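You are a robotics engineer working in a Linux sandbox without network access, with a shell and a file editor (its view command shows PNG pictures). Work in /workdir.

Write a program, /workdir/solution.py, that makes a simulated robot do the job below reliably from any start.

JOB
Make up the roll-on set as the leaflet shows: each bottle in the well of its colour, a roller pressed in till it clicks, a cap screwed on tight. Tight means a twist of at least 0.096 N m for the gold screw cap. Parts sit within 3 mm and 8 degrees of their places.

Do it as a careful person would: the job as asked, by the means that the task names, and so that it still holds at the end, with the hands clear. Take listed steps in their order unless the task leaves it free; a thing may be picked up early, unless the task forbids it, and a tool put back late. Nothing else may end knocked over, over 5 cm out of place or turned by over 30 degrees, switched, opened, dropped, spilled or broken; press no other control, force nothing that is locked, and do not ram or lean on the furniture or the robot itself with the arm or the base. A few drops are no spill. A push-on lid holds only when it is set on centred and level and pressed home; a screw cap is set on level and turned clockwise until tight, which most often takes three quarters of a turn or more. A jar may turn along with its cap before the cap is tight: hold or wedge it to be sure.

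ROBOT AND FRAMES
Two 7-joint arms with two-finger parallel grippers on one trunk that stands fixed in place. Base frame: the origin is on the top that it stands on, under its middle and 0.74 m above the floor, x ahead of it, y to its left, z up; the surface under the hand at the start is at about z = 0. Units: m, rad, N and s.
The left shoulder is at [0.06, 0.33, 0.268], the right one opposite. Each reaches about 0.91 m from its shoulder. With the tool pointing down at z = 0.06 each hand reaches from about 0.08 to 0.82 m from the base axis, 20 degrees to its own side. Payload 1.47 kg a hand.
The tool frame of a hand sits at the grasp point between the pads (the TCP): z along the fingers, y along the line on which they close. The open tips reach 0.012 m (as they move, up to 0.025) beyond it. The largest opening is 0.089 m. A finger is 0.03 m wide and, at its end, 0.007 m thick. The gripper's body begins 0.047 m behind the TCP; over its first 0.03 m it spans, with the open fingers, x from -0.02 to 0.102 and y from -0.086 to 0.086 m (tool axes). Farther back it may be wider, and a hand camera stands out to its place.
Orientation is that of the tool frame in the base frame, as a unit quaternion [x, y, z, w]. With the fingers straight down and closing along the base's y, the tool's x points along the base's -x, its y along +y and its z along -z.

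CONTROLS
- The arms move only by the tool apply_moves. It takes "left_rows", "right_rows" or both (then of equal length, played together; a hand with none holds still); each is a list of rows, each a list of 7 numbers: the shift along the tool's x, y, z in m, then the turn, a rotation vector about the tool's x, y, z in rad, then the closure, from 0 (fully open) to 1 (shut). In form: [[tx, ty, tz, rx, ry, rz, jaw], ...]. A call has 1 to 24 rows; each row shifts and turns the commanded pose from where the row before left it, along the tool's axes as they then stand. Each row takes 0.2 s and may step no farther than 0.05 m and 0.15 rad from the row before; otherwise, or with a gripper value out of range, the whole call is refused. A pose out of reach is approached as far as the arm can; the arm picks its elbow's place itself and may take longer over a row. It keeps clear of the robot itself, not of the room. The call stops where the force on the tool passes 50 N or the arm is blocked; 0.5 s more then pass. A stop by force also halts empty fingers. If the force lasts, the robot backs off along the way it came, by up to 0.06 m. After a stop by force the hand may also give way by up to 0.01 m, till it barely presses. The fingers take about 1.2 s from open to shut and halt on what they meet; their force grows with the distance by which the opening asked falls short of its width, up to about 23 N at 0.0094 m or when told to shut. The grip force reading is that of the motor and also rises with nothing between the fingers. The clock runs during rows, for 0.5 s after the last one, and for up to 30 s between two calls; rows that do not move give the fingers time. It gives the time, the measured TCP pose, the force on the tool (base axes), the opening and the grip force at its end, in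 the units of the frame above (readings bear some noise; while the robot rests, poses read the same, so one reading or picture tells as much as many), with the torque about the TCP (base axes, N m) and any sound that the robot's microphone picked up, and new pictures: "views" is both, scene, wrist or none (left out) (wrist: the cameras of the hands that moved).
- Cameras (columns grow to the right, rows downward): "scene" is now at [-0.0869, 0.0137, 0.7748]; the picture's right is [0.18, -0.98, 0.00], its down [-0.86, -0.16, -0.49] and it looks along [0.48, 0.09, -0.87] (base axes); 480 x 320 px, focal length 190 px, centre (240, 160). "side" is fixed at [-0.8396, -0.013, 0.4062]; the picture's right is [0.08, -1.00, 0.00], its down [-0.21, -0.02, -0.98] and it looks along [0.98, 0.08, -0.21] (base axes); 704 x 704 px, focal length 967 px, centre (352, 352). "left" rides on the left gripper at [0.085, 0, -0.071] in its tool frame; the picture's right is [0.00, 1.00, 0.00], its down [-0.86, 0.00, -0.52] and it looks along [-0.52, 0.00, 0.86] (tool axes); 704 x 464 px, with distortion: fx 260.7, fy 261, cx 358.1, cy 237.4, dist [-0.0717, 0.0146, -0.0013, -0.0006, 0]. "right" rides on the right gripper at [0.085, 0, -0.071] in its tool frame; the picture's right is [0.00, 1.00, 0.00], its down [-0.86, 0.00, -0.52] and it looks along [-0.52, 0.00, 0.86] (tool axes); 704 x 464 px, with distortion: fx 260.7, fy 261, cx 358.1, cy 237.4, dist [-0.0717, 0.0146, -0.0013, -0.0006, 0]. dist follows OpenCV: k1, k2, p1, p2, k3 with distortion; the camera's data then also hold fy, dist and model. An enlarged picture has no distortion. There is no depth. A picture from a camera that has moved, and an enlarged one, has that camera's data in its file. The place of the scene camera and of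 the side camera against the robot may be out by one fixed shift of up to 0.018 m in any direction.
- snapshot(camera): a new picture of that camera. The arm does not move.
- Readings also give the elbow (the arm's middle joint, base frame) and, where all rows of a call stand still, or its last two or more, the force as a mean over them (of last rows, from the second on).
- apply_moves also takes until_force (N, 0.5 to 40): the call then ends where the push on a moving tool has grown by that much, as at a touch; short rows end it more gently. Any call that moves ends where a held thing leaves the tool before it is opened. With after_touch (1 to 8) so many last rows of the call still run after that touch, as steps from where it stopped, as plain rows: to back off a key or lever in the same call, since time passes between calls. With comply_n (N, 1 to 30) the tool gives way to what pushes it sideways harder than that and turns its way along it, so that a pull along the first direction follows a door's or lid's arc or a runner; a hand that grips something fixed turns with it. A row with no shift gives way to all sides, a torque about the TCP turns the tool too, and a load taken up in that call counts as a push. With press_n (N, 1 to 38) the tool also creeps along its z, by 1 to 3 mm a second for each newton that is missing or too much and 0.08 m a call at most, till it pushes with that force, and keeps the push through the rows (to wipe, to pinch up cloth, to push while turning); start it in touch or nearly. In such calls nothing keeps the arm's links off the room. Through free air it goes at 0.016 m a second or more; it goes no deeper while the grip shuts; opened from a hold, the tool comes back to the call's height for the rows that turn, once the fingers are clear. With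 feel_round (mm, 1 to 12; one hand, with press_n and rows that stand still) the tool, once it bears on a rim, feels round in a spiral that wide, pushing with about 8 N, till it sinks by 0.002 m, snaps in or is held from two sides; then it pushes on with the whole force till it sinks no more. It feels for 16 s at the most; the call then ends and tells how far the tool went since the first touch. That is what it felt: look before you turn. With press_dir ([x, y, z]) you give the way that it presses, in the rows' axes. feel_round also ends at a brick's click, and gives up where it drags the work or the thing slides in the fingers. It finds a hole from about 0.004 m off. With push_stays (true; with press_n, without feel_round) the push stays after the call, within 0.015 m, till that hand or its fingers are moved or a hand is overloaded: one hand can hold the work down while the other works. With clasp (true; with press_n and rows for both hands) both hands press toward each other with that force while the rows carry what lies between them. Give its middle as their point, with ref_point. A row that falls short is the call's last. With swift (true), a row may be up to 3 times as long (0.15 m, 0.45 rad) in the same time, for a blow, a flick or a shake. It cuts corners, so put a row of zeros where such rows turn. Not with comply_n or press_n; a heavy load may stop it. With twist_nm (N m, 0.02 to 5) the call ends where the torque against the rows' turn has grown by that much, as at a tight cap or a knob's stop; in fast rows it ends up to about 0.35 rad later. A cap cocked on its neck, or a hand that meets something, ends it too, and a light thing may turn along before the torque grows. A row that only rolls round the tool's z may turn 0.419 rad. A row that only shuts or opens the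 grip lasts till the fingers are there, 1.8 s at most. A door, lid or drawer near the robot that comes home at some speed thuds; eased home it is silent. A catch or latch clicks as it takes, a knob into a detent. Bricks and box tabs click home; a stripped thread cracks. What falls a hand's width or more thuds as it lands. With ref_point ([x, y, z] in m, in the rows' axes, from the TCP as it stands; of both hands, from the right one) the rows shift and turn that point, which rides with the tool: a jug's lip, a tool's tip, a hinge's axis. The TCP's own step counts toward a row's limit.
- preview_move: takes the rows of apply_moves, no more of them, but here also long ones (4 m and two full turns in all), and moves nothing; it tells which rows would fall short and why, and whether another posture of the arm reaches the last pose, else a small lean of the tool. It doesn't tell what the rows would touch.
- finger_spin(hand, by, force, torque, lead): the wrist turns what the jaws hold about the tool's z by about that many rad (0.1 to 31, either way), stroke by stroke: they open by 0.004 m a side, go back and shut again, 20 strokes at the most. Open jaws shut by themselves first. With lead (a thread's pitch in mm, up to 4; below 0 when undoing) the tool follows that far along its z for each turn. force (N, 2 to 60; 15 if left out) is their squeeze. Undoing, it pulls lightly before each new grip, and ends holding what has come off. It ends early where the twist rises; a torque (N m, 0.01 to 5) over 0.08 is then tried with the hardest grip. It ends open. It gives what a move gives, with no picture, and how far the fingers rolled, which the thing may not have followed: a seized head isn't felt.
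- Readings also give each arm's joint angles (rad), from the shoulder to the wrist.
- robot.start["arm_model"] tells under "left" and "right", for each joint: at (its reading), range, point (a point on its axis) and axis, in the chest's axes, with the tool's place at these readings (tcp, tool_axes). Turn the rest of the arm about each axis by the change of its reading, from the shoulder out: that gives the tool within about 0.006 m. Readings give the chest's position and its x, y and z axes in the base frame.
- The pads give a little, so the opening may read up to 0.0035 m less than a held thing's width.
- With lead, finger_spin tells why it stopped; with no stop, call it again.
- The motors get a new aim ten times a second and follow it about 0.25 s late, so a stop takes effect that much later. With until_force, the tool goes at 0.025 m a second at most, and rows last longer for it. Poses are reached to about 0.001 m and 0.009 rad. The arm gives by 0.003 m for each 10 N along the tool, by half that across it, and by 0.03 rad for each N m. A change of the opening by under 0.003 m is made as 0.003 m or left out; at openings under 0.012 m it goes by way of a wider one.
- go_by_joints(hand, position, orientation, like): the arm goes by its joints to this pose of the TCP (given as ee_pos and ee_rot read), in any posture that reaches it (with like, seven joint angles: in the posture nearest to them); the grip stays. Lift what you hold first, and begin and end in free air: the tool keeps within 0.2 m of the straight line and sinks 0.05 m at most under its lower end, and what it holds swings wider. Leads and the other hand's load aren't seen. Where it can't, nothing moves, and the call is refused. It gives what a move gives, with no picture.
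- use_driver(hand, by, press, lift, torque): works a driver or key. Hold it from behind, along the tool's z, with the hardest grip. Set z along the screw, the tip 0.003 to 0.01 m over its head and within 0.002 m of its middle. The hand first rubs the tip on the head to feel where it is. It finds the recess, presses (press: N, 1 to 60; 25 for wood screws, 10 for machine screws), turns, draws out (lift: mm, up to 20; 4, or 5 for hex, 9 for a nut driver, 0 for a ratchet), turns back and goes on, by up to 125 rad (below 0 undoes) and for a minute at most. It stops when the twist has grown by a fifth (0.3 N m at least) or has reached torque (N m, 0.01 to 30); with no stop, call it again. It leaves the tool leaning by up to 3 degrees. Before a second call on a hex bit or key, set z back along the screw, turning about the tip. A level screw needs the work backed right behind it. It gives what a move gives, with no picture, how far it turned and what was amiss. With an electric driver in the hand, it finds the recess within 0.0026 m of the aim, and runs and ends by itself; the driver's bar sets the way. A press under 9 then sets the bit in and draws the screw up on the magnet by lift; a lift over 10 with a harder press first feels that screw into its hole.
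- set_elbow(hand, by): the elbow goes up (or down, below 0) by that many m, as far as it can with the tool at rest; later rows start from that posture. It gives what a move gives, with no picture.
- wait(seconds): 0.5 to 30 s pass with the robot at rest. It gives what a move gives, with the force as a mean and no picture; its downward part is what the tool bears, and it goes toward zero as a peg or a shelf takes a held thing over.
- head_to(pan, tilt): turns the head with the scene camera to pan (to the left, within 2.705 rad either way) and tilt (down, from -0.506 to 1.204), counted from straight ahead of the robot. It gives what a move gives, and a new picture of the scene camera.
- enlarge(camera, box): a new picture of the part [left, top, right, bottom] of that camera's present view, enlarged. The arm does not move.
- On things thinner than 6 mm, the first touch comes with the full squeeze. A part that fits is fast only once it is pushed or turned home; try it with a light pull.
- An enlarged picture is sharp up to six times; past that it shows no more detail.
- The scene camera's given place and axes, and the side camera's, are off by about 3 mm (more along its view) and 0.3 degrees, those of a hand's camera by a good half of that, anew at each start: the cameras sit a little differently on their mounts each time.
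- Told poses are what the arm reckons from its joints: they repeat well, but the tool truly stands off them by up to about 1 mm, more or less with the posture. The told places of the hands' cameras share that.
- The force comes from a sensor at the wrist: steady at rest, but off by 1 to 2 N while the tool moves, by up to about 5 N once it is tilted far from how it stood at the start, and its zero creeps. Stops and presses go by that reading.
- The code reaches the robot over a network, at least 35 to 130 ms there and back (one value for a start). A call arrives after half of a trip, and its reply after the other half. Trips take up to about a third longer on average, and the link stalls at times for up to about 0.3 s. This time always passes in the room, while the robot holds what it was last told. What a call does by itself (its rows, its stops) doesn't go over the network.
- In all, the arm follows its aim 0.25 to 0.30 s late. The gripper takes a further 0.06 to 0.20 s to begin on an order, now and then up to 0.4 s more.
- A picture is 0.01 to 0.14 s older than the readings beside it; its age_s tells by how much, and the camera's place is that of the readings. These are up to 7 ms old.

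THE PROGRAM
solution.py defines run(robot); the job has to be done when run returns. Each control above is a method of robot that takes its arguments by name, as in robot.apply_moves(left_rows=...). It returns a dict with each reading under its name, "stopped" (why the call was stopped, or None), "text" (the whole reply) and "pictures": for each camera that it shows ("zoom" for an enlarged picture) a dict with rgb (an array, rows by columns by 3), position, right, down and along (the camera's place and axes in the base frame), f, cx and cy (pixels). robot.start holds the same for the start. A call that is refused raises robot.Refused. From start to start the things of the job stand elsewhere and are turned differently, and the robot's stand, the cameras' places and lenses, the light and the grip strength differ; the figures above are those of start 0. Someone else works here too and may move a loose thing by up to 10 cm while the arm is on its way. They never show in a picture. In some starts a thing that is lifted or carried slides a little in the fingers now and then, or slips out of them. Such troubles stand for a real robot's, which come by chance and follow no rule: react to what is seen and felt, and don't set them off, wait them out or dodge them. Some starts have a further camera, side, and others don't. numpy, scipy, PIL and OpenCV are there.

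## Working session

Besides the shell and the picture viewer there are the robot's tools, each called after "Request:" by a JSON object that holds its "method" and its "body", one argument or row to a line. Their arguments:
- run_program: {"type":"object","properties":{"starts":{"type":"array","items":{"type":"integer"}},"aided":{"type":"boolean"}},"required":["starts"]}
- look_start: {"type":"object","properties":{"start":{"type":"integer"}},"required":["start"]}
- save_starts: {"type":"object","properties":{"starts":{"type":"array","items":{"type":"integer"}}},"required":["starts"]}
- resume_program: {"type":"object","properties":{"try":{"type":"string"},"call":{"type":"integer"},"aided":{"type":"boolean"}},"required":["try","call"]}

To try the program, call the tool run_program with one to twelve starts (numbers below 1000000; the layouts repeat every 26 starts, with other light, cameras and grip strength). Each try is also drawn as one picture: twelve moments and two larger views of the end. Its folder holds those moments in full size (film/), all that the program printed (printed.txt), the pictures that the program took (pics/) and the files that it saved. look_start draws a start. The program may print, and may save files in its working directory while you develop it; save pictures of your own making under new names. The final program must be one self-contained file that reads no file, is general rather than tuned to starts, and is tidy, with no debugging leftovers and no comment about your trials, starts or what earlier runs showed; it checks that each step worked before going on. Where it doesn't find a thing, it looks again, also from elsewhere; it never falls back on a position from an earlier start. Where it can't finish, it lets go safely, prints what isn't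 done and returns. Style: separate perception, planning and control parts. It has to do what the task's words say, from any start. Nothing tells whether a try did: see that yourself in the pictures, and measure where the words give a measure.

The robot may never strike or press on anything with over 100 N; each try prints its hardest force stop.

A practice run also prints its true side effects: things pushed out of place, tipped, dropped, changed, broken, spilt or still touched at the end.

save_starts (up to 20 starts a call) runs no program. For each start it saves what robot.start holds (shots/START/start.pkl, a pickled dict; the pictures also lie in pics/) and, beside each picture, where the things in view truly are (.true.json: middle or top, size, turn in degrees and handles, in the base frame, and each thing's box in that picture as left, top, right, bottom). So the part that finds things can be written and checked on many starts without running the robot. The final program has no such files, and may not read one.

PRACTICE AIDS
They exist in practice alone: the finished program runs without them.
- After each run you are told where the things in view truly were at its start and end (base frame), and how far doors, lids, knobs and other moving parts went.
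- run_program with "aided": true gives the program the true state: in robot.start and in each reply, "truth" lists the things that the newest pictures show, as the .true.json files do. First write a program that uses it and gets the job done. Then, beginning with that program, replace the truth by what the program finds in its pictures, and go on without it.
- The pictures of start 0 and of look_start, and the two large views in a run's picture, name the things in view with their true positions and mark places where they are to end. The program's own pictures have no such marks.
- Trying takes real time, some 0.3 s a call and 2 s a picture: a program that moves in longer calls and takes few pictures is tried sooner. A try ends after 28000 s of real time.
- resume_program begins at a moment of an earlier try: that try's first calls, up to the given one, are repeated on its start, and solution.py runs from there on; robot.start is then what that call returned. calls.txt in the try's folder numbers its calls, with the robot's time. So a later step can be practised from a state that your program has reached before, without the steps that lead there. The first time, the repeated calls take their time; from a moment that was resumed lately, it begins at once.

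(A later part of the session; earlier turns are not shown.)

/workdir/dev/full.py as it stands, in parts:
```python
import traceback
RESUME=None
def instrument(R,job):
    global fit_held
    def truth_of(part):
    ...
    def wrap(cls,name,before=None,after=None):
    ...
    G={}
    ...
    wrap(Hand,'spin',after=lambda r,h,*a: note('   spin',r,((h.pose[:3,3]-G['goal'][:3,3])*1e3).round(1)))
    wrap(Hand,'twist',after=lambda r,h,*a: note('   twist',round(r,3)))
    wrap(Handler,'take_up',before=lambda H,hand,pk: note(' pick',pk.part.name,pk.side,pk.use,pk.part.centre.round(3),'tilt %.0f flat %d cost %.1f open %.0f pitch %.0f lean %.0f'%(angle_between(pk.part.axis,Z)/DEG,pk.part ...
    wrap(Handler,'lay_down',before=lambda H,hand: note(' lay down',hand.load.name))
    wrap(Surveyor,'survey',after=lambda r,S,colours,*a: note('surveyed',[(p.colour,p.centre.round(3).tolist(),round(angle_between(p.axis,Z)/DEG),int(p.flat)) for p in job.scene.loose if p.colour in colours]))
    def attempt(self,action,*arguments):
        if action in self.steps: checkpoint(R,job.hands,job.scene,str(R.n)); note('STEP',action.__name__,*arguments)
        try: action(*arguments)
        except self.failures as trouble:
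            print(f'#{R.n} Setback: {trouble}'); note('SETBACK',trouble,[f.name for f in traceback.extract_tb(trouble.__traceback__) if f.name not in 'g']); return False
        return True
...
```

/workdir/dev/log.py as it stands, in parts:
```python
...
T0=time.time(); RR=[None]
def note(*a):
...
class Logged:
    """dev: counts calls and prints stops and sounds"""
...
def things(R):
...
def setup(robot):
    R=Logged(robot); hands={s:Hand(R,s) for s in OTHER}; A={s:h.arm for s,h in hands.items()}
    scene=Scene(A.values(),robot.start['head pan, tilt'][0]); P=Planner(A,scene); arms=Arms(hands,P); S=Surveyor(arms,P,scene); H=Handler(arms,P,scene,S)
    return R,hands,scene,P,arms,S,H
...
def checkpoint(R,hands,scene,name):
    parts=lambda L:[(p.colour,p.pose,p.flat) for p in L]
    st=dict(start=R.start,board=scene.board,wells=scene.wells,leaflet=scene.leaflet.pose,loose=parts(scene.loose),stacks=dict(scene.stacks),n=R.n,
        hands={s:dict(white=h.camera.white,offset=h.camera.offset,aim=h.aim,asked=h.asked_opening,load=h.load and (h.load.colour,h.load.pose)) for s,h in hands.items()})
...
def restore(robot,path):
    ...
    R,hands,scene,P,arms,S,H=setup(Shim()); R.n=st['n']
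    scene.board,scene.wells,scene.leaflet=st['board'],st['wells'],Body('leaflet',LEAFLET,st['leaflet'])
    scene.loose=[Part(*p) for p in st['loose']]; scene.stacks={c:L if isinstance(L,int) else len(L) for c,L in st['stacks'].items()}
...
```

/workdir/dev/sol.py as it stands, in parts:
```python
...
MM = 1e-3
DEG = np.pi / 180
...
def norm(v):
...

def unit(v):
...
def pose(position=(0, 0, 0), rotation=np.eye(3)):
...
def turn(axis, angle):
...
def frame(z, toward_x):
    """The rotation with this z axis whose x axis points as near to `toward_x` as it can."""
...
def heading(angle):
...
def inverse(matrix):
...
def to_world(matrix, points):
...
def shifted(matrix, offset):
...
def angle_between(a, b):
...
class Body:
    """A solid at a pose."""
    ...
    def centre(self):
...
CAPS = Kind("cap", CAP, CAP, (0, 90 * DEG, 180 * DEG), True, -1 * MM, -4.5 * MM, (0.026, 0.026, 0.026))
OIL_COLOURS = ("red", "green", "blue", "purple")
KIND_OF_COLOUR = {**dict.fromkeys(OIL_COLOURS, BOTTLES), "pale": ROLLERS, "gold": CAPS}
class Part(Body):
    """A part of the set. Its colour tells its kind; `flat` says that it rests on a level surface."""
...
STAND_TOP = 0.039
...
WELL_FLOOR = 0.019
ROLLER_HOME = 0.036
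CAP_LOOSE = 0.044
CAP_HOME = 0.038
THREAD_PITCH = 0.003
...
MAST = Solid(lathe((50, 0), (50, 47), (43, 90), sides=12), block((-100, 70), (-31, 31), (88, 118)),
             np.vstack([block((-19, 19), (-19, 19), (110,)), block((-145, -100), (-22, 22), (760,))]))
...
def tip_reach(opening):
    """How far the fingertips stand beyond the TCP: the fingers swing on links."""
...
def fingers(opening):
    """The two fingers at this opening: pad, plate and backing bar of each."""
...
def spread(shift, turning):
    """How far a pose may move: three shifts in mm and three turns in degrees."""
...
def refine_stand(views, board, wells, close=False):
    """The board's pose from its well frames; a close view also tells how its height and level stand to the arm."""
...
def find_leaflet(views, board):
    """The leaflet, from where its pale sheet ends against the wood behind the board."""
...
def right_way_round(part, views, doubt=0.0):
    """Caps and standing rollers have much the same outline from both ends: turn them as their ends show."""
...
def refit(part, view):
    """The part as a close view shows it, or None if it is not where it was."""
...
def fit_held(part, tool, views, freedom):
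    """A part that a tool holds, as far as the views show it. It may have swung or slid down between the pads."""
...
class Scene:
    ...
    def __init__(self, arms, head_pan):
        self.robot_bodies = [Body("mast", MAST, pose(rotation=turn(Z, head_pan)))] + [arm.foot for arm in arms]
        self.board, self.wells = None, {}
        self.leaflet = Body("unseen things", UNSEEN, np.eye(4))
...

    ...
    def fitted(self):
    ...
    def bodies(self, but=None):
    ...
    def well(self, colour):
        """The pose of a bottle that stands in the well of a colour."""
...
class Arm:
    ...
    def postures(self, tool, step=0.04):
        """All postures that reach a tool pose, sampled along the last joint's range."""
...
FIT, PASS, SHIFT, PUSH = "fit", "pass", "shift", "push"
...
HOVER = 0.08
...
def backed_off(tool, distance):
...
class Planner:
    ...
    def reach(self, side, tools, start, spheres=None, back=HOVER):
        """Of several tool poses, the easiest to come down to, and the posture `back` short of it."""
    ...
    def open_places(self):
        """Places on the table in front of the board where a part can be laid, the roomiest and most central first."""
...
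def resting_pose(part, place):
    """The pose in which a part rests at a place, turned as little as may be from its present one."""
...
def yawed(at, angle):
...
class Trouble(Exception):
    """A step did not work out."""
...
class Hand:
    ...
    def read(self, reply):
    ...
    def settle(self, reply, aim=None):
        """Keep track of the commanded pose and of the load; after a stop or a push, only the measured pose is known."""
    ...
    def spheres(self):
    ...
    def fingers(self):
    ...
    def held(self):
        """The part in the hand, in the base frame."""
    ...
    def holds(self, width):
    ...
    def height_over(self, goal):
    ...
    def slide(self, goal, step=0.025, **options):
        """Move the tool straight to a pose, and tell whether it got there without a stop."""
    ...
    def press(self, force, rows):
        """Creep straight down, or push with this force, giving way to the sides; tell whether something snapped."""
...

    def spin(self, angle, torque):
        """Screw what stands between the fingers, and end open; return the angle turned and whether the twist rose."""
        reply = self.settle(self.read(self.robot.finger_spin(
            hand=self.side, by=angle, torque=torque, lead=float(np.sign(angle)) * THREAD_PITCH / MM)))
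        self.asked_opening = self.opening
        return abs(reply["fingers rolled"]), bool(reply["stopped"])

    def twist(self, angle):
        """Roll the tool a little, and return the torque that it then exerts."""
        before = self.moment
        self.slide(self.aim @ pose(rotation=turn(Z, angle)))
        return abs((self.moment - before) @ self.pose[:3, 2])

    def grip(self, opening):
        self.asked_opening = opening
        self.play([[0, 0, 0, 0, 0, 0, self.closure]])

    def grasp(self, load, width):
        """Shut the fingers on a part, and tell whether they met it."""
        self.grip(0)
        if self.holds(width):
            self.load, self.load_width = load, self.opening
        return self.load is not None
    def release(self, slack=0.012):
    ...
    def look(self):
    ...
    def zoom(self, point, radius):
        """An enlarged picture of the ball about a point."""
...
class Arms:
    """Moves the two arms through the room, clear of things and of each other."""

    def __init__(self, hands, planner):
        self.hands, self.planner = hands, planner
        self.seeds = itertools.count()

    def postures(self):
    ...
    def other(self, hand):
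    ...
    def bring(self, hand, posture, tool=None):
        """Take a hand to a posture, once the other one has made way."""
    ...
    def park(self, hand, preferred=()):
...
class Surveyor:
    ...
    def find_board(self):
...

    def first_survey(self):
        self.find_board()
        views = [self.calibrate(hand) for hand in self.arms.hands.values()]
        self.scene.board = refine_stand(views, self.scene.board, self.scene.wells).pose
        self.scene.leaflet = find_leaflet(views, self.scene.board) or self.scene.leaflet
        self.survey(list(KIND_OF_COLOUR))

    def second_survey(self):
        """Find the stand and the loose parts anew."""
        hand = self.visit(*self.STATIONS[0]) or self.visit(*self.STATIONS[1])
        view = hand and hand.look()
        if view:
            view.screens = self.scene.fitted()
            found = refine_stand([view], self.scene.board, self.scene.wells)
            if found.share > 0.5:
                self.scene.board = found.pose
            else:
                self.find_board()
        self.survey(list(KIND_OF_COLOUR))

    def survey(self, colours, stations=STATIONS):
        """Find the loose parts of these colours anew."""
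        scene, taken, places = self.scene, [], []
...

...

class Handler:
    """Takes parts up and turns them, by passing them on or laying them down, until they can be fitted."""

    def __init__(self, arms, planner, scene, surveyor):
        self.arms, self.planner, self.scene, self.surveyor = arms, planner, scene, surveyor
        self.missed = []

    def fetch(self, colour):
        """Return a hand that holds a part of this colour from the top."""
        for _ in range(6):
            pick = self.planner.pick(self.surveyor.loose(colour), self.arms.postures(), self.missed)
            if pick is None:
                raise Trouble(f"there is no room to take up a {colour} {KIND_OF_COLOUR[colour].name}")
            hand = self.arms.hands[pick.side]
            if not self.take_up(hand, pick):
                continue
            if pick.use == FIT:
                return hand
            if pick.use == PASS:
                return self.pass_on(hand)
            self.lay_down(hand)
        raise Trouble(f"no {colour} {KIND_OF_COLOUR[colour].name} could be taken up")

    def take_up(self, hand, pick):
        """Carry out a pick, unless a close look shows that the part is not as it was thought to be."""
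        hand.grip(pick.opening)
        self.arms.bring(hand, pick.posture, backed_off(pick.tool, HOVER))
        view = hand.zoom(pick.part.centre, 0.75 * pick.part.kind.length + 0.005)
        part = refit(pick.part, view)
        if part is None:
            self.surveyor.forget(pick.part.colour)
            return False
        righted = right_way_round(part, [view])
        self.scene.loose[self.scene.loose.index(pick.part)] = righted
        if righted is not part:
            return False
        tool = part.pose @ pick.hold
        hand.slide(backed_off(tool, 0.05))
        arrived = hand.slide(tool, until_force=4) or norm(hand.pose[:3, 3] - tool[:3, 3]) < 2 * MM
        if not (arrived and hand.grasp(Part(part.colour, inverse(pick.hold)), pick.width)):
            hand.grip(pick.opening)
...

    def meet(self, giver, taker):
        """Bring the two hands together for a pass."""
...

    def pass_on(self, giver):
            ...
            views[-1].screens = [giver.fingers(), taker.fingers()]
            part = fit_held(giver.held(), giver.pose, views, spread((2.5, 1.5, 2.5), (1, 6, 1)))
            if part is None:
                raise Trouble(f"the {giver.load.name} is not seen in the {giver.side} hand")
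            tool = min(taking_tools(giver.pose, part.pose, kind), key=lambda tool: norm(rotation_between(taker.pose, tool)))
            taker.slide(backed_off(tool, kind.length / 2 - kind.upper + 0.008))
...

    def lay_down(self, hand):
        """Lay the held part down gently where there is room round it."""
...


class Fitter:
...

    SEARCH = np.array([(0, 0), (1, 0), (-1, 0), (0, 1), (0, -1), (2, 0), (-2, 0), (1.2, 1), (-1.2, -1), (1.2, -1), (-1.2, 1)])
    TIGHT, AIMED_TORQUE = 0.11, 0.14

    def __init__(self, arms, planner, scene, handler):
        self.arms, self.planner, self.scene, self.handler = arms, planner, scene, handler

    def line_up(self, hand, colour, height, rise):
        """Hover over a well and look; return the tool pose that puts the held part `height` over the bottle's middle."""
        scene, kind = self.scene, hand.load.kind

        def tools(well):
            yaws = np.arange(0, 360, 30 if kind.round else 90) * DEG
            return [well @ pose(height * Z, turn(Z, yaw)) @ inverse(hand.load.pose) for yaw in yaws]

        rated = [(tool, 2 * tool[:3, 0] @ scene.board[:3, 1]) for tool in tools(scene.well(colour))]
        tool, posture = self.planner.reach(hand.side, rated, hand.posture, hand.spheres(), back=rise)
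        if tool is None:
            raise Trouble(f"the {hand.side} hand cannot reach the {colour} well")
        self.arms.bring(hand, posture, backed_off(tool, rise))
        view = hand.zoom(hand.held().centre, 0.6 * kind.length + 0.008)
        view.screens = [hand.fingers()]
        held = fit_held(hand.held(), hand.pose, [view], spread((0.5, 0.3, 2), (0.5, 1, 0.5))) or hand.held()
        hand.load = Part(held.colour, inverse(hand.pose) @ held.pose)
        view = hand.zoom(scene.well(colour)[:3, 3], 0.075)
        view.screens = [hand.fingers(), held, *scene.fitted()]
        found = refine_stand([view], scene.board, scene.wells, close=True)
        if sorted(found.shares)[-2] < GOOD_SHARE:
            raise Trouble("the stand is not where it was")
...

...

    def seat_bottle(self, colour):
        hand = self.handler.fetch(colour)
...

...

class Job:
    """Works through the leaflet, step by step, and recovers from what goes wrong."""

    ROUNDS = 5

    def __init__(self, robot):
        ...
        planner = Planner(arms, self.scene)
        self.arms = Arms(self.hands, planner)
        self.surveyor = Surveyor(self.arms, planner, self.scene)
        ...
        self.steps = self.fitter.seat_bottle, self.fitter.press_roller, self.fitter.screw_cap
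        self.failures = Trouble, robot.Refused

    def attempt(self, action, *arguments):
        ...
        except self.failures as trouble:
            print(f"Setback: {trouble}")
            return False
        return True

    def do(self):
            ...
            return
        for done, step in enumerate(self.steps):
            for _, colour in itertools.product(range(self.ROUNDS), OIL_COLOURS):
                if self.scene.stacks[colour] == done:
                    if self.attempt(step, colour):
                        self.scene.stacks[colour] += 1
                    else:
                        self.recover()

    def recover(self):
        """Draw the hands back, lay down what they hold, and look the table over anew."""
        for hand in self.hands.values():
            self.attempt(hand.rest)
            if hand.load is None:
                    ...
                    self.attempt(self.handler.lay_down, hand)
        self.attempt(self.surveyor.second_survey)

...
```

```bash
cd /workdir; python - <<'EOF'
def rep(a,b):
    global s
    assert s.count(a)==1,(s.count(a),a)
    s=s.replace(a,b)
def cut(a,b,new):
    global s
    i=s.index(a); j=s.index(b,i) if b else len(s); s=s[:i]+new+s[j:]
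p='dev/src/36_scene.py'; s=open(p).read()
rep('''        self.robot_bodies = [Body("mast", MAST, pose(rotation=turn(Z, head_pan)))] + [arm.foot for arm in arms]
''','''        self.mast = Body("mast", MAST, pose(rotation=turn(Z, head_pan)))
        self.robot_bodies = [self.mast] + [arm.foot for arm in arms]
''')
open(p,'w').write(s)

p='dev/src/60_control.py'; s=open(p).read()
cut('    def spin(self','    def grip(self','''    def spin(self, angle, torque):
        """Turn what stands between the fingers along its thread, and return by how much."""
        reply = self.settle(self.read(self.robot.finger_spin(
            hand=self.side, by=angle, torque=torque, lead=float(np.sign(angle)) * THREAD_PITCH / MM)))
        self.asked_opening = self.opening
        return abs(reply["fingers rolled"])

    def twist(self, torque):
        """Roll the shut tool on by small steps, and tell whether it comes to exert this torque."""
        before = self.moment
        for _ in range(8):
            self.slide(self.aim @ pose(rotation=turn(Z, 0.04)))
            if abs((self.moment - before) @ self.pose[:3, 2]) > torque:
                return True
        return False

    def touch_down(self, goal, step=0.025):
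        """Move the tool toward a pose until it touches something, and ease off."""
        if not self.slide(goal, step, until_force=3):
            self.slide(shifted(self.aim, 0.8 * MM * Z))

''')
rep('''    def __init__(self, hands, planner):
        self.hands, self.planner = hands, planner
''','''    def __init__(self, robot, hands, planner):
        self.robot, self.hands, self.planner = robot, hands, planner
''')
s=s.rstrip('\n')+'''

    def turn_head_from(self, place):
        """Turn the head so that the plate under its mast shows its narrow side to a place."""
        mast, bearing = self.planner.scene.mast, np.arctan2(place[1], place[0])
        if abs(heading(bearing) @ mast.pose[:3, 0]) > 0.35:
            for hand in self.hands.values():
                self.park(hand)
            pan = bearing - np.copysign(np.pi / 2, bearing)
            reply = self.robot.head_to(pan=float(pan), tilt=self.robot.start["head pan, tilt"][1])
            mast.pose = pose(rotation=turn(Z, reply["head pan, tilt"][0]))


'''
open(p,'w').write(s)

p='dev/src/70_job.py'; s=open(p).read()
cut('    def first_survey','    def survey(','''    def first_survey(self):
        self.find_board()
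        self.take_stock([self.calibrate(hand) for hand in self.arms.hands.values()])

    def second_survey(self):
        """Find everything anew, as it may have been moved."""
        for _ in range(2):
            views = [hand.look() for hand in (self.visit(*station) for station in self.STATIONS[:2]) if hand]
            for view in views:
                view.screens = self.scene.fitted()
            if views and refine_stand(views, self.scene.board, self.scene.wells).share > 0.5:
                return self.take_stock(views)
            self.find_board()
        raise Trouble("the stand is not seen clearly")

    def take_stock(self, views):
        """Place the board and the leaflet by views from in front of them, then find all loose parts."""
        self.scene.board = refine_stand(views, self.scene.board, self.scene.wells).pose
        self.scene.leaflet = find_leaflet(views, self.scene.board) or self.scene.leaflet
        self.survey(list(KIND_OF_COLOUR))

''')
cut('class Handler','    def meet(self','''class Handler:
    """Takes parts up and turns them, by passing them on, laying them down or pushing them, until they can be fitted."""

    def __init__(self, arms, planner, scene, surveyor):
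        self.arms, self.planner, self.scene, self.surveyor = arms, planner, scene, surveyor
        self.failed_picks = []

    def fetch(self, colour):
        """Return a hand that holds a part of this colour from the top."""
        for _ in range(10):
            self.empty_hands()
            pick = self.choose(colour)
            hand = self.arms.hands[pick.side]
            try:
                self.approach(hand, pick)
            except NoWay:
                self.failed_picks.append(pick)
                continue
            pick = self.confirmed(hand, pick)
            if pick and pick.use == PUSH:
                self.push(hand, pick)
            elif pick:
                self.take_up(hand, pick)
                if pick.use != SHIFT:
                    return hand if pick.use == FIT else self.pass_on(hand)
        raise Trouble(f"no {colour} {KIND_OF_COLOUR[colour].name} could be taken up")

    def choose(self, colour):
        parts = self.surveyor.loose(colour)
        pick = self.planner.pick(parts, self.arms.postures(), self.failed_picks)
        nearest = pick.part if pick else min(parts, key=lambda part: norm(part.centre))
        if norm(nearest.centre) < 0.14 and (pick is None or pick.cost > 3):
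            self.arms.turn_head_from(nearest.centre)
            pick = self.planner.pick(parts, self.arms.postures(), self.failed_picks)
        if pick is None:
            raise Trouble(f"there is no room to take up the {nearest.name}")
        return pick

    def approach(self, hand, pick):
        hand.grip(pick.opening)
        self.arms.bring(hand, pick.posture, backed_off(pick.tool, pick.back))
        if pick.back > HOVER:
            hand.slide(backed_off(pick.tool, HOVER))

    def confirmed(self, hand, pick):
        """The pick as a close look corrects it; None if the part is gone or lies the other way round."""
        view = hand.zoom(pick.part.centre, 0.75 * pick.part.kind.length + 0.005)
        view.screens = [hand.fingers(), *self.scene.bodies(but=pick.part)]
        part = refit(pick.part, view)
        if part is None:
            self.retreat(hand, pick)
            self.failed_picks.append(pick)
            self.surveyor.forget(pick.part.colour)
            return None
        righted = right_way_round(part, [view], doubt=0.12) if pick.use in (FIT, PASS) else part
        self.scene.loose[self.scene.loose.index(pick.part)] = righted
        if righted is not part:
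            self.retreat(hand, pick)
            return None
        return replace(pick, part=part)

    def retreat(self, hand, pick, step=0.025):
        hand.slide(backed_off(pick.tool, pick.back), step)

    def seize(self, hand, pick):
        """Come in and shut the fingers; tell whether they hold the part."""
        hand.slide(backed_off(pick.tool, 0.05))
        arrived = hand.slide(pick.tool, until_force=4) or norm(hand.pose[:3, 3] - pick.tool[:3, 3]) < 2.5 * MM
        if arrived and hand.grasp(Part(pick.part.colour, inverse(pick.hold)), pick.width):
            return True
        hand.grip(pick.opening)
        self.retreat(hand, pick)
        return False

    def take_up(self, hand, pick):
        if not self.seize(hand, pick):
            self.failed_picks.append(pick)
            raise Trouble(f"the {hand.side} hand missed the {pick.part.name}")
        self.scene.loose.remove(pick.part)
        self.retreat(hand, pick, step=0.012)

    def grope(self, part):
        """Feel for a part that may sit at this pose unseen; return the hand that then holds it there, or None."""
        self.empty_hands()
        pick = self.planner.pick([part], self.arms.postures(), uses=[FIT])
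        if pick is None:
            return None
        hand = self.arms.hands[pick.side]
        self.approach(hand, pick)
        return hand if self.seize(hand, pick) else None

    def push(self, hand, pick):
        """Push a part slowly out of a cramped place."""
        self.failed_picks.append(pick)
        hand.slide(backed_off(pick.tool, 0.04))
        hand.touch_down(pick.tool)
        hand.slide(shifted(hand.aim, pick.shove), step=0.002, until_force=5)
        hand.slide(backed_off(shifted(hand.aim, -0.003 * unit(pick.shove)), pick.back))
        hand.grip(0.04)
        self.surveyor.forget(pick.part.colour)

''')
cut('            part = fit_held(giver.held()','            tool = min(taking','''            part = fit_held(giver.held(), giver.pose, views, spread((2.5, 1.5, 2.5), (1, 6, 1)))
''')
cut('    def lay_down(self',None,'''    def empty_hands(self):
        for hand in self.arms.hands.values():
            if hand.load is not None:
                self.lay_down(hand)

    def lay_down(self, hand):
        """Lay the held part down gently where there is room round it."""
        load = hand.load
        hanging = Part(load.colour, pose(rotation=frame(-Z, -X)) @ load.pose)
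        for place in self.planner.open_places()[:24:2]:
            tools = [(yawed(resting_pose(hanging, place), yaw * DEG) @ inverse(load.pose), 0) for yaw in range(0, 360, 45)]
            tool, posture = self.planner.reach(hand.side, tools, hand.posture, hand.spheres())
            if tool is not None:
                with contextlib.suppress(NoWay):
                    self.arms.bring(hand, posture, backed_off(tool, HOVER))
                    break
        else:
            raise Trouble(f"there is no room to lay the {load.name} down")
        hand.slide(shifted(tool, 0.02 * Z))
        hand.touch_down(shifted(tool, -0.004 * Z), step=0.002)
        hand.release(0.014)
        hand.slide(backed_off(hand.aim, HOVER))
        self.surveyor.forget(load.colour)


''')
open(p,'w').write(s)

p='dev/src/75_fit.py'; s=open(p).read()
rep('''    TIGHT, AIMED_TORQUE = 0.11, 0.14
''','''    TIGHT, AIMED_TORQUE = 0.125, 0.14
    THREAD_ANGLE = 2 * np.pi * (CAP_LOOSE - CAP_HOME) / THREAD_PITCH
''')
rep('''        self.arms, self.planner, self.scene, self.handler = arms, planner, scene, handler
''','''        self.arms, self.planner, self.scene, self.handler = arms, planner, scene, handler
        self.lost_over = None

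    def set_in(self, colour, oil, height, rise, rim, entered):
        """Bring a part to its place `height` over the middle of an oil's bottle; return the hand and the tool's goal.

        A part that left the hand over this place may have fallen into it, so the hand first feels for it there.
        """
        if self.lost_over == (colour, oil):
            self.lost_over = None
            hand = self.handler.grope(Part(colour, self.scene.well(oil) @ pose(height * Z)))
            if hand:
                return hand, hand.aim
        hand = self.handler.fetch(colour)
        if colour == "gold":
            self.arms.park(self.arms.other(hand))
        try:
            goal = self.line_up(hand, oil, height, rise)
            self.feel_in(hand, goal, rim, entered)
        finally:
            self.lost_over = None if hand.load else (colour, oil)
        return hand, goal
''')
rep(''', spread((0.5, 0.3, 2), (0.5, 1, 0.5))) or hand.held()''',''', spread((0.5, 0.3, 2), (0.5, 1, 0.5)))''')
cut('    def seat_bottle','class Job','''    def seat_bottle(self, oil):
        hand, goal = self.set_in(oil, oil, height=0, rise=0.105, rim=STAND_TOP - WELL_FLOOR, entered=0.011)
        for _ in range(4):
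            before = hand.height_over(goal)
            hand.press(6, 10)
            if before - hand.height_over(goal) < 1.5 * MM:
                break
        if hand.height_over(goal) > 8 * MM:
            raise Trouble(f"the {oil} bottle stuck in its well")
        self.leave(hand)

    def press_roller(self, oil):
        hand, _ = self.set_in("pale", oil, height=ROLLER_HOME, rise=0.05, rim=0.0095, entered=0.0055)
        if not any(hand.press(force, 6) for force in range(9, 31, 3)):
            raise Trouble(f"the roller did not click into the {oil} bottle")
        hand.slide(shifted(hand.aim, 0.004 * Z))
        self.leave(hand)

    def screw_cap(self, oil):
        hand, goal = self.set_in("gold", oil, height=CAP_LOOSE, rise=0.056, rim=0.017, entered=0.011)
        width, grip_height = CAPS.widths[0], CAPS.upper + tip_reach(CAPS.widths[0])
        place = to_world(goal, hand.load.centre)
        hand.release(0.010)
        hand.slide(pose(place + grip_height * Z, frame(-Z, goal[:3, 0])))
        turned = 0
        for _ in range(4):
            turned += hand.spin(1.2 * self.THREAD_ANGLE, self.AIMED_TORQUE)
            hand.grip(0)
            if not hand.holds(width):
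                raise Trouble(f"the cap fell off the {oil} bottle")
            if hand.twist(self.TIGHT):
                if turned > 0.6 * self.THREAD_ANGLE:
                    return self.leave(hand)
                break
        hand.spin(-1.3 * self.THREAD_ANGLE, 0.3)
        hand.grasp(Part("gold", pose(grip_height * Z, turn(X, np.pi))), width)
        raise Trouble(f"the cap did not screw tight onto the {oil} bottle")


''')
rep('''    ROUNDS = 5
''','''    ROUNDS, TRIES, MOST_SETBACKS = 3, 2, 20
''')
rep('Arms(self.hands, planner)','Arms(robot, self.hands, planner)')
rep('''        self.failures = Trouble, robot.Refused
''','''        self.failures, self.setbacks = (Trouble, robot.Refused), 0
''')
rep('''            print(f"Setback: {trouble}")
''','''            print(f"Setback: {trouble}")
            self.setbacks += 1
''')
cut('        for done, step in enumerate','    def recover','''        for done, step in enumerate(self.steps):
            for _, oil, _ in itertools.product(range(self.ROUNDS), OIL_COLOURS, range(self.TRIES)):
                if self.scene.stacks[oil] == done and self.setbacks < self.MOST_SETBACKS:
                    if self.attempt(step, oil):
                        self.scene.stacks[oil] += 1
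                    else:
                        self.recover()

''')
cut('        for hand in self.hands.values():\n            for _ in range(3)','        self.attempt(self.surveyor.second','''        self.attempt(self.handler.empty_hands)
''')
open(p,'w').write(s)

p='dev/log.py'; s=open(p).read()
rep("arms=Arms(hands,P)","arms=Arms(R,hands,P)")
rep("st=dict(start=R.start,","st=dict(start=R.start,mast=scene.mast.pose,")
rep("    scene.board,scene.wells,scene.leaflet=st","    scene.mast.pose=st.get('mast',scene.mast.pose)\n    scene.board,scene.wells,scene.leaflet=st")
open(p,'w').write(s)
p='dev/full.py'; s=open(p).read()
cut("    wrap(Handler,'take_up'","    wrap(Handler,'lay_down'","""    wrap(Handler,'approach',before=lambda H,hand,pk: note(' pick',pk.part.name,pk.side,pk.use,pk.part.centre.round(3),'tilt %.0f flat %d cost %.1f open %.0f pitch %.0f lean %.0f back %.2f'%(angle_between(pk.part.axis,Z)/DEG,pk.part.flat,pk.cost,pk.opening*1e3,angle_between(pk.hold[:3,2],-Z)/DEG,angle_between(pk.tool[:3,2],-Z)/DEG,pk.back),pk.shove.round(3) if pk.use==PUSH else ''))
    wrap(Handler,'confirmed',after=lambda r,H,hand,pk: r or note('  NOT AS THOUGHT','flipped' if any(p.colour==pk.part.colour for p in job.scene.loose) else 'gone'))
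    wrap(Handler,'seize',after=lambda r,H,hand,pk: note('  taken' if r else '  MISSED',hand.opening))
    wrap(Arms,'turn_head_from',after=lambda r,*a: note('  HEAD',R.last['head pan, tilt']))
""")
rep("note('   twist',round(r,3))","note('   twist',r,h.moment)")
rep("print(f'#{R.n} Setback: {trouble}');","self.setbacks+=1; print(f'#{R.n} Setback: {trouble}');")
rep("        if action in self.steps: checkpoint","        if time.time()-T0>MAX_REAL: self.setbacks=99\n        if action in self.steps: checkpoint")
rep("RESUME=None\n","RESUME=None\nMAX_REAL=3000; Job.MOST_SETBACKS=5\n")
open(p,'w').write(s)
EOF
cat > dev/e10.py <<'EOF'
HARD={0.066:('pale',(0.512,0.321)),0.115:('pale',(0.197,0.009)),0.274:('gold',(0.058,0.018)),-0.047:('pale',(0.075,-0.027))}
def run(robot):
    R=Logged(robot); job=Job(R); instrument(R,job); S=job.surveyor; S.first_survey()
    checkpoint(R,job.hands,job.scene,'survey')
    case=HARD.get(round(robot.start['head pan, tilt'][0],3))
    if case is None:
        known=[p.centre for p in job.scene.loose]
        for st in S.SPARE_STATIONS:
            h=S.visit(*st)
            if h: h.look(); print(st,h.side,[(t['name'],t['centre']) for t in things(R) if 'roller' in t['name'] and min(norm(np.array(t['centre'])-k) for k in known)>0.01])
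        for pan in (-1.3,1.3,2.6):
            R.head_to(pan=pan,tilt=1.2); print(pan,[(t['name'],t['centre']) for t in things(R) if 'roller' in t['name'] and min(norm(np.array(t['centre'])-k) for k in known)>0.01])
        return
    colour,c=case; skip=[p.centre for p in job.scene.loose if p.colour==colour and norm(p.centre[:2]-c)>0.02]
    plain=S.loose; S.loose=lambda col:[p for p in plain(col) if all(norm(p.centre-k)>0.015 for k in skip)]
    job.attempt(job.handler.fetch,colour); job.attempt(job.handler.empty_hands); job.finish()
EOF
dev/build.sh dev/log.py dev/full.py dev/e10.py; python -c "import solution"; sed -n '/def approach/,/def take_up/p' dev/sol.py | head -0
```

```text
(no output)
```

Request:
{"method": "run_program", "body": {
  "starts": [3,13,16,20,23,24],
  "aided": true
}}

```text
start 3: the program ran to its end; ended at 218 s after 187 calls; force stops 0; side effects: none; picture: runs/036_start3/film.png
truly, at the start (base frame, m): purple roll-on bottle middle [0.392, 0.009, 0.014], turned 178.0 degrees; blue roll-on bottle middle [0.691, 0.362, 0.014], turned 29.0 degrees; green roll-on bottle middle [0.159, -0.08, 0.042], turned -18.0 degrees; red roll-on bottle middle [0.26, -0.045, 0.042], turned 48.0 degrees; roller ball insert middle [0.445, 0.099, 0.009], turned -105.0 degrees; roller ball insert middle [0.512, 0.32, 0.017], turned -58.0 degrees; roller ball insert middle [0.219, -0.001, 0.017], turned -15.0 degrees; roller ball insert middle [0.152, -0.182, 0.008], turned 44.0 degrees; gold screw cap middle [0.544, 0.347, 0.022], turned -126.0 degrees; gold screw cap middle [0.407, 0.305, 0.022], turned 135.0 degrees; gold screw cap middle [0.076, -0.061, 0.022], turned 14.0 degrees; gold screw cap middle [0.107, 0.085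, 0.013], turned -33.0 degrees; roll-on set leaflet middle [0.508, -0.065, 0.133], turned -129.0 degrees; marble oil stand middle [0.339, 0.134, 0.024], turned -135.0 degrees; roll-on board middle [0.339, 0.134, 0.011], turned -135.0 degrees
truly, at the end (base frame, m): purple roll-on bottle middle [0.392, 0.009, 0.014], turned 178.0 degrees; blue roll-on bottle middle [0.691, 0.362, 0.014], turned 29.0 degrees; green roll-on bottle middle [0.159, -0.08, 0.042], turned -18.0 degrees; red roll-on bottle middle [0.26, -0.045, 0.042], turned 48.0 degrees; roller ball insert middle [0.445, 0.099, 0.009], turned -105.0 degrees; roller ball insert middle [0.262, 0.269, 0.012], turned 147.0 degrees; roller ball insert middle [0.219, -0.001, 0.017], turned -15.0 degrees; roller ball insert middle [0.152, -0.182, 0.008], turned 44.0 degrees; gold screw cap middle [0.544, 0.347, 0.022], turned -126.0 degrees; gold screw cap middle [0.407, 0.305, 0.022], turned 135.0 degrees; gold screw cap middle [0.076, -0.062, 0.022], turned 14.0 degrees; gold screw cap middle [0.107, 0.085, 0.013], turned -33.0 degrees; roll-on set leaflet middle [0.508, -0.065, 0.133], turned -129.0 degrees; marble oil stand middle [0.339, 0.134, 0.024], turned -135.0 degrees; roll-on board middle [0.339, 0.134, 0.011], turned -135.0 degrees
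Not done - red: bottle, roller, cap; green: bottle, roller, cap; blue: bottle, roller, cap; purple: bottle, roller, cap

start 13: the program ran to its end; ended at 117 s after 112 calls; force stops 0; side effects: none; picture: runs/036_start13/film.png
truly, at the start (base frame, m): purple roll-on bottle middle [0.472, 0.259, 0.042], turned 150.0 degrees; blue roll-on bottle middle [0.639, 0.25, 0.014], turned -97.0 degrees; green roll-on bottle middle [0.166, -0.033, 0.042], turned 151.0 degrees; red roll-on bottle middle [0.28, -0.089, 0.028], turned 29.0 degrees; roller ball insert middle [0.546, 0.203, 0.008], turned 70.0 degrees; roller ball insert middle [0.505, 0.301, 0.017], turned 32.0 degrees; roller ball insert middle [0.197, 0.01, 0.017], turned 37.0 degrees; roller ball insert middle [0.202, 0.156, 0.009], turned -64.0 degrees; gold screw cap middle [0.425, 0.341, 0.018], turned 160.0 degrees; gold screw cap middle [0.541, 0.364, 0.022], turned -91.0 degrees; gold screw cap middle [0.099, -0.181, 0.013], turned -121.0 degrees; gold screw cap middle [0.2, -0.089, 0.022], turned -151.0 degrees; roll-on set leaflet middle [0.511, -0.036, 0.133], turned -139.0 degrees; marble oil stand middle [0.339, 0.134, 0.024], turned -135.0 degrees; roll-on board middle [0.339, 0.134, 0.011], turned -135.0 degrees
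truly, at the end (base frame, m): purple roll-on bottle middle [0.472, 0.259, 0.042], turned 150.0 degrees; blue roll-on bottle middle [0.639, 0.25, 0.014], turned -97.0 degrees; green roll-on bottle middle [0.166, -0.033, 0.042], turned 151.0 degrees; red roll-on bottle middle [0.28, -0.089, 0.028], turned 29.0 degrees; roller ball insert middle [0.546, 0.203, 0.008], turned 70.0 degrees; roller ball insert middle [0.505, 0.301, 0.017], turned 32.0 degrees; roller ball insert middle [0.263, 0.27, 0.012], turned 178.0 degrees; roller ball insert middle [0.202, 0.156, 0.009], turned -64.0 degrees; gold screw cap middle [0.425, 0.341, 0.018], turned 159.0 degrees; gold screw cap middle [0.541, 0.364, 0.022], turned -91.0 degrees; gold screw cap middle [0.099, -0.181, 0.013], turned -121.0 degrees; gold screw cap middle [0.2, -0.089, 0.022], turned -151.0 degrees; roll-on set leaflet middle [0.511, -0.036, 0.133], turned -139.0 degrees; marble oil stand middle [0.339, 0.134, 0.024], turned -135.0 degrees
Not done - red: bottle, roller, cap; green: bottle, roller, cap; blue: bottle, roller, cap; purple: bottle, roller, cap

start 16: the program ran to its end; ended at 145 s after 113 calls; force stops 0; side effects: none; picture: runs/036_start16/film.png
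truly, at the start (base frame, m): purple roll-on bottle middle [0.432, 0.062, 0.014], turned 5.0 degrees; blue roll-on bottle middle [0.33, 0.292, 0.014], turned -127.0 degrees; green roll-on bottle middle [0.148, -0.065, 0.042], turned 175.0 degrees; red roll-on bottle middle [0.344, -0.024, 0.014], turned -163.0 degrees; roller ball insert middle [0.51, 0.166, 0.008], turned -72.0 degrees; roller ball insert middle [0.268, 0.191, 0.008], turned 172.0 degrees; roller ball insert middle [0.235, -0.047, 0.017], turned -26.0 degrees; roller ball insert middle [0.205, -0.074, 0.017], turned -72.0 degrees; gold screw cap middle [0.591, 0.313, 0.022], turned -163.0 degrees; gold screw cap middle [0.68, 0.43, 0.013], turned -147.0 degrees; gold screw cap middle [0.151, 0.076, 0.017], turned -154.0 degrees; gold screw cap middle [0.057, 0.018, 0.013], turned 12.0 degrees; marble oil stand middle [0.339, 0.134, 0.024], turned -135.0 degrees; roll-on board middle [0.339, 0.134, 0.011], turned -135.0 degrees; roll-on set leaflet middle [0.47, -0.078, 0.133], turned -133.0 degrees
truly, at the end (base frame, m): purple roll-on bottle middle [0.432, 0.062, 0.014], turned 5.0 degrees; blue roll-on bottle middle [0.33, 0.292, 0.014], turned -127.0 degrees; green roll-on bottle middle [0.148, -0.065, 0.042], turned 175.0 degrees; red roll-on bottle middle [0.344, -0.024, 0.014], turned -163.0 degrees; roller ball insert middle [0.51, 0.166, 0.008], turned -72.0 degrees; roller ball insert middle [0.268, 0.191, 0.008], turned 172.0 degrees; roller ball insert middle [0.235, -0.047, 0.017], turned -26.0 degrees; roller ball insert middle [0.205, -0.074, 0.017], turned -72.0 degrees; gold screw cap middle [0.591, 0.313, 0.022], turned -163.0 degrees; gold screw cap middle [0.68, 0.43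, 0.013], turned -147.0 degrees; gold screw cap middle [0.151, 0.076, 0.017], turned -154.0 degrees; gold screw cap middle [0.249, 0.283, 0.016], turned -59.0 degrees; roll-on set leaflet middle [0.47, -0.078, 0.133], turned -133.0 degrees; marble oil stand middle [0.339, 0.134, 0.024], turned -135.0 degrees; roll-on board middle [0.339, 0.134, 0.011], turned -135.0 degrees
Not done - red: bottle, roller, cap; green: bottle, roller, cap; blue: bottle, roller, cap; purple: bottle, roller, cap

start 20: the program ran to its end; ended at 155 s after 122 calls; force stops 0; side effects: none; picture: runs/036_start20/film.png
truly, at the start (base frame, m): purple roll-on bottle middle [0.293, -0.117, 0.033], turned 43.0 degrees; blue roll-on bottle middle [0.482, 0.262, 0.042], turned -133.0 degrees; green roll-on bottle middle [0.122, -0.187, 0.042], turned 34.0 degrees; red roll-on bottle middle [0.294, -0.167, 0.014], turned 55.0 degrees; roller ball insert middle [0.452, 0.029, 0.008], turned -9.0 degrees; roller ball insert middle [0.285, 0.152, 0.009], turned 22.0 degrees; roller ball insert middle [0.141, -0.078, 0.024], turned -135.0 degrees; roller ball insert middle [0.076, -0.027, 0.009], turned -23.0 degrees; gold screw cap middle [0.251, 0.267, 0.013], turned -37.0 degrees; gold screw cap middle [0.522, 0.391, 0.013], turned -117.0 degrees; gold screw cap middle [0.061, -0.196, 0.022], turned 8.0 degrees; gold screw cap middle [0.107, -0.253, 0.022], turned 134.0 degrees; marble oil stand middle [0.304, 0.028, 0.024], turned -135.0 degrees; roll-on set leaflet middle [0.541, -0.086, 0.133], turned -141.0 degrees; roll-on board middle [0.304, 0.028, 0.011], turned -135.0 degrees
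truly, at the end (base frame, m): purple roll-on bottle middle [0.293, -0.117, 0.033], turned 43.0 degrees; blue roll-on bottle middle [0.482, 0.262, 0.042], turned -133.0 degrees; green roll-on bottle middle [0.122, -0.187, 0.042], turned 34.0 degrees; red roll-on bottle middle [0.294, -0.167, 0.014], turned 55.0 degrees; roller ball insert middle [0.452, 0.029, 0.008], turned -9.0 degrees; roller ball insert middle [0.285, 0.152, 0.009], turned 22.0 degrees; roller ball insert middle [0.141, -0.078, 0.024], turned -135.0 degrees; roller ball insert middle [0.213, 0.177, 0.012], turned 140.0 degrees; gold screw cap middle [0.251, 0.267, 0.013], turned -37.0 degrees; gold screw cap middle [0.522, 0.391, 0.013], turned -117.0 degrees; gold screw cap middle [0.061, -0.196, 0.022], turned 8.0 degrees; gold screw cap middle [0.107, -0.253, 0.022], turned 134.0 degrees; roll-on set leaflet middle [0.541, -0.086, 0.133], turned -141.0 degrees; marble oil stand middle [0.304, 0.028, 0.024], turned -135.0 degrees; roll-on board middle [0.304, 0.028, 0.011], turned -135.0 degrees
Not done - red: bottle, roller, cap; green: bottle, roller, cap; blue: bottle, roller, cap; purple: bottle, roller, cap

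start 23: the program ran to its end; ended at 59 s after 71 calls; force stops 0; side effects: none; picture: runs/036_start23/film.png
truly, at the start (base frame, m): purple roll-on bottle middle [0.496, 0.211, 0.042], turned -62.0 degrees; blue roll-on bottle middle [0.322, 0.314, 0.014], turned -148.0 degrees; green roll-on bottle middle [0.198, -0.182, 0.014], turned 20.0 degrees; red roll-on bottle middle [0.394, 0.008, 0.014], turned 144.0 degrees; roller ball insert middle [0.351, -0.011, 0.008], turned 1.0 degrees; roller ball insert middle [0.563, 0.465, 0.009], turned -148.0 degrees; roller ball insert middle [0.198, -0.02, 0.018], turned 90.0 degrees; gold screw cap middle [0.649, 0.252, 0.013], turned 110.0 degrees; gold screw cap middle [0.575, 0.365, 0.022], turned -23.0 degrees; gold screw cap middle [0.194, -0.084, 0.022], turned -56.0 degrees; gold screw cap middle [0.103, -0.059, 0.022], turned -157.0 degrees; roll-on set leaflet middle [0.513, -0.069, 0.133], turned -130.0 degrees; marble oil stand middle [0.339, 0.134, 0.024], turned -135.0 degrees; roll-on board middle [0.339, 0.134, 0.011], turned -135.0 degrees
truly, at the end (base frame, m): purple roll-on bottle middle [0.496, 0.211, 0.042], turned -62.0 degrees; blue roll-on bottle middle [0.322, 0.314, 0.014], turned -148.0 degrees; green roll-on bottle middle [0.198, -0.182, 0.014], turned 20.0 degrees; red roll-on bottle middle [0.394, 0.008, 0.014], turned 144.0 degrees; roller ball insert middle [0.351, -0.011, 0.008], turned 1.0 degrees; roller ball insert middle [0.563, 0.465, 0.009], turned -148.0 degrees; roller ball insert middle [0.198, -0.02, 0.018], turned 90.0 degrees; roller ball insert middle [0.1, 0.026, 0.008], turned 174.0 degrees; gold screw cap middle [0.649, 0.252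, 0.013], turned 110.0 degrees; gold screw cap middle [0.575, 0.365, 0.022], turned -23.0 degrees; gold screw cap middle [0.194, -0.084, 0.022], turned -56.0 degrees; gold screw cap middle [0.103, -0.059, 0.022], turned -157.0 degrees; marble oil stand middle [0.339, 0.134, 0.024], turned -135.0 degrees; roll-on board middle [0.339, 0.134, 0.011], turned -135.0 degrees; roll-on set leaflet middle [0.513, -0.069, 0.133], turned -130.0 degrees
(0.32, 0.2, 1) left []
(-0.03, 0.12, 1) right []
(-0.3, -0.1, -1) right []
(0.36, -0.1, -1) left []
(0, 0, -1) left []
(0.1, 0.12, -1) left []
-1.3 []
1.3 []
2.6 []

start 24: the program ran to its end; ended at 52 s after 69 calls; force stops 0; side effects: none; picture: runs/036_start24/film.png
truly, at the start (base frame, m): purple roll-on bottle middle [0.476, 0.189, 0.042], turned 154.0 degrees; blue roll-on bottle middle [0.425, 0.42, 0.014], turned -116.0 degrees; green roll-on bottle middle [0.049, -0.222, 0.014], turned 58.0 degrees; red roll-on bottle middle [0.396, 0.023, 0.014], turned -63.0 degrees; roller ball insert middle [0.4, 0.101, 0.018], turned 52.0 degrees; roller ball insert middle [0.543, 0.32, 0.018], turned -24.0 degrees; roller ball insert middle [0.262, -0.077, 0.008], turned -110.0 degrees; gold screw cap middle [0.624, 0.388, 0.013], turned -148.0 degrees; gold screw cap middle [0.572, 0.285, 0.022], turned 137.0 degrees; gold screw cap middle [0.084, -0.104, 0.022], turned -55.0 degrees; gold screw cap middle [0.148, -0.064, 0.022], turned -86.0 degrees; roll-on set leaflet middle [0.477, -0.08, 0.133], turned -130.0 degrees; marble oil stand middle [0.304, 0.099, 0.024], turned -135.0 degrees; roll-on board middle [0.304, 0.099, 0.011], turned -135.0 degrees
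truly, at the end (base frame, m): purple roll-on bottle middle [0.476, 0.189, 0.042], turned 154.0 degrees; blue roll-on bottle middle [0.425, 0.42, 0.014], turned -116.0 degrees; green roll-on bottle middle [0.049, -0.222, 0.014], turned 58.0 degrees; red roll-on bottle middle [0.396, 0.023, 0.014], turned -63.0 degrees; roller ball insert middle [0.4, 0.101, 0.018], turned 52.0 degrees; roller ball insert middle [0.543, 0.32, 0.018], turned -24.0 degrees; roller ball insert middle [0.262, -0.077, 0.008], turned -110.0 degrees; roller ball insert middle [0.115, 0.036, 0.008], turned -168.0 degrees; gold screw cap middle [0.624, 0.388, 0.013], turned -148.0 degrees; gold screw cap middle [0.572, 0.285, 0.022], turned 137.0 degrees; gold screw cap middle [0.084, -0.104, 0.022], turned -55.0 degrees; gold screw cap middle [0.148, -0.064, 0.022], turned -86.0 degrees; marble oil stand middle [0.304, 0.099, 0.024], turned -135.0 degrees; roll-on board middle [0.304, 0.099, 0.011], turned -135.0 degrees; roll-on set leaflet middle [0.477, -0.08, 0.133], turned -130.0 degrees
(0.32, 0.2, 1) left []
(-0.03, 0.12, 1) right []
(-0.3, -0.1, -1) right []
(0.36, -0.1, -1) left []
(0, 0, -1) left []
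(0.1, 0.12, -1) left []
-1.3 []
1.3 []
2.6 []
```

```bash
cd /workdir; for s in 3 13 16 20 23 24; do echo == $s; grep -v "checkpoint\|held " runs/036_start$s/events.txt | sed -E "s/surveyed .*(\('pale', \[0\.1[01]?[0-9]*, 0\.0[23][^)]*\)).*/surveyed \1/; s/surveyed.{100,}/surveyed/" | cut -c1-170; done
```

```text
== 3
#60 t24 r119 surveyed
#60 t24 r122  pick pale roller left push [0.513 0.321 0.018] tilt 100 flat 1 cost 7.5 open 0 pitch 114 lean 20 back 0.08 [ 0.    -0.065  0.   ]
#66 t47 r143   apply_moves: stopped in row 10 (left hand): FORCE 
#91 t67 r194 surveyed
#91 t67 r198  pick pale roller left push [0.51  0.313 0.018] tilt 100 flat 1 cost 8.0 open 0 pitch 114 lean 20 back 0.08 [-0.014 -0.053  0.   ]
#97 t88 r223   apply_moves: stopped in row 11 (left hand): FORCE 
#121 t106 r269 surveyed
#121 t106 r275  pick pale roller right shift [0.511 0.31  0.018] tilt 100 flat 1 cost 7.4 open 22 pitch 75 lean 25 back 0.08 
#128 t129 r296   taken 0.0171
#129 t132 r299  lay down pale roller
#132 t138 r308   apply_moves: stopped in row 12 (right hand): FORCE 
#158 t155 r348 surveyed
#158 t155 r348  pick pale roller right pass [0.263 0.27  0.009] tilt 100 flat 1 cost 1.5 open 27 pitch 90 lean 10 back 0.08 
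#164 t169 r360   taken 0.011
#177 t196 r402  lay down pale roller
#181 t206 r418   apply_moves: stopped in row 13 (left hand): FORCE 
== 13
#56 t20 r103 surveyed
#56 t20 r114  pick pale roller right push [0.197 0.009 0.018] tilt 100 flat 1 cost 8.3 open 0 pitch 82 lean 20 back 0.08 [ 0.048 -0.028  0.   ]
#62 t42 r136   apply_moves: stopped in row 9 (right hand): FORCE 
#84 t60 r182 surveyed
#84 t60 r182  pick pale roller left pass [0.202 0.009 0.018] tilt 100 flat 1 cost 2.1 open 22 pitch 90 lean 10 back 0.08 
#91 t78 r205   taken 0.0112
#104 t102 r254  lay down pale roller
#108 t111 r270   apply_moves: stopped in row 11 (right hand): FORCE 
== 16
#51 t28 r114 surveyed
#54 t48 r136   HEAD [-1.267, 1.072]
#54 t48 r136  pick gold cap left shift [0.058 0.018 0.013] tilt 90 flat 1 cost 6.1 open 44 pitch 90 lean 15 back 0.08 
#60 t58 r148   taken 0.032
#61 t60 r153  lay down gold cap
#65 t68 r170   apply_moves: stopped in row 13 (left hand): FORCE 
#85 t87 r210 surveyed
#85 t87 r210  pick gold cap right pass [0.248 0.283 0.013] tilt 90 flat 1 cost 1.9 open 38 pitch 105 lean 15 back 0.08 
#91 t97 r224   taken 0.0253
#104 t124 r283  lay down gold cap
#107 t132 r300   apply_moves: stopped in row 13 (left hand): FORCE 
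== 20
#53 t19 r116 surveyed
#56 t45 r147   HEAD [1.229, 1.14]
#56 t45 r154  pick pale roller left push [ 0.075 -0.027  0.009] tilt 100 flat 1 cost 7.4 open 0 pitch 93 lean 20 back 0.08 [0.04  0.069 0.   ]
#62 t66 r181   apply_moves: stopped in row 20 (left hand): FORCE 
#91 t84 r236 surveyed
#94 t102 r256   HEAD [-1.365, 1.14]
#94 t102 r256  pick pale roller right pass [0.084 0.018 0.009] tilt 100 flat 1 cost 3.3 open 22 pitch 90 lean 18 back 0.08 
#100 t112 r270   taken 0.0112
#114 t140 r314  lay down pale roller
#117 t147 r326   apply_moves: stopped in row 13 (left hand): FORCE 
== 23
#56 t23 r98 surveyed
== 24
#54 t20 r93 surveyed ('pale', [0.114, 0.036, 0.009], 100, 1)
```

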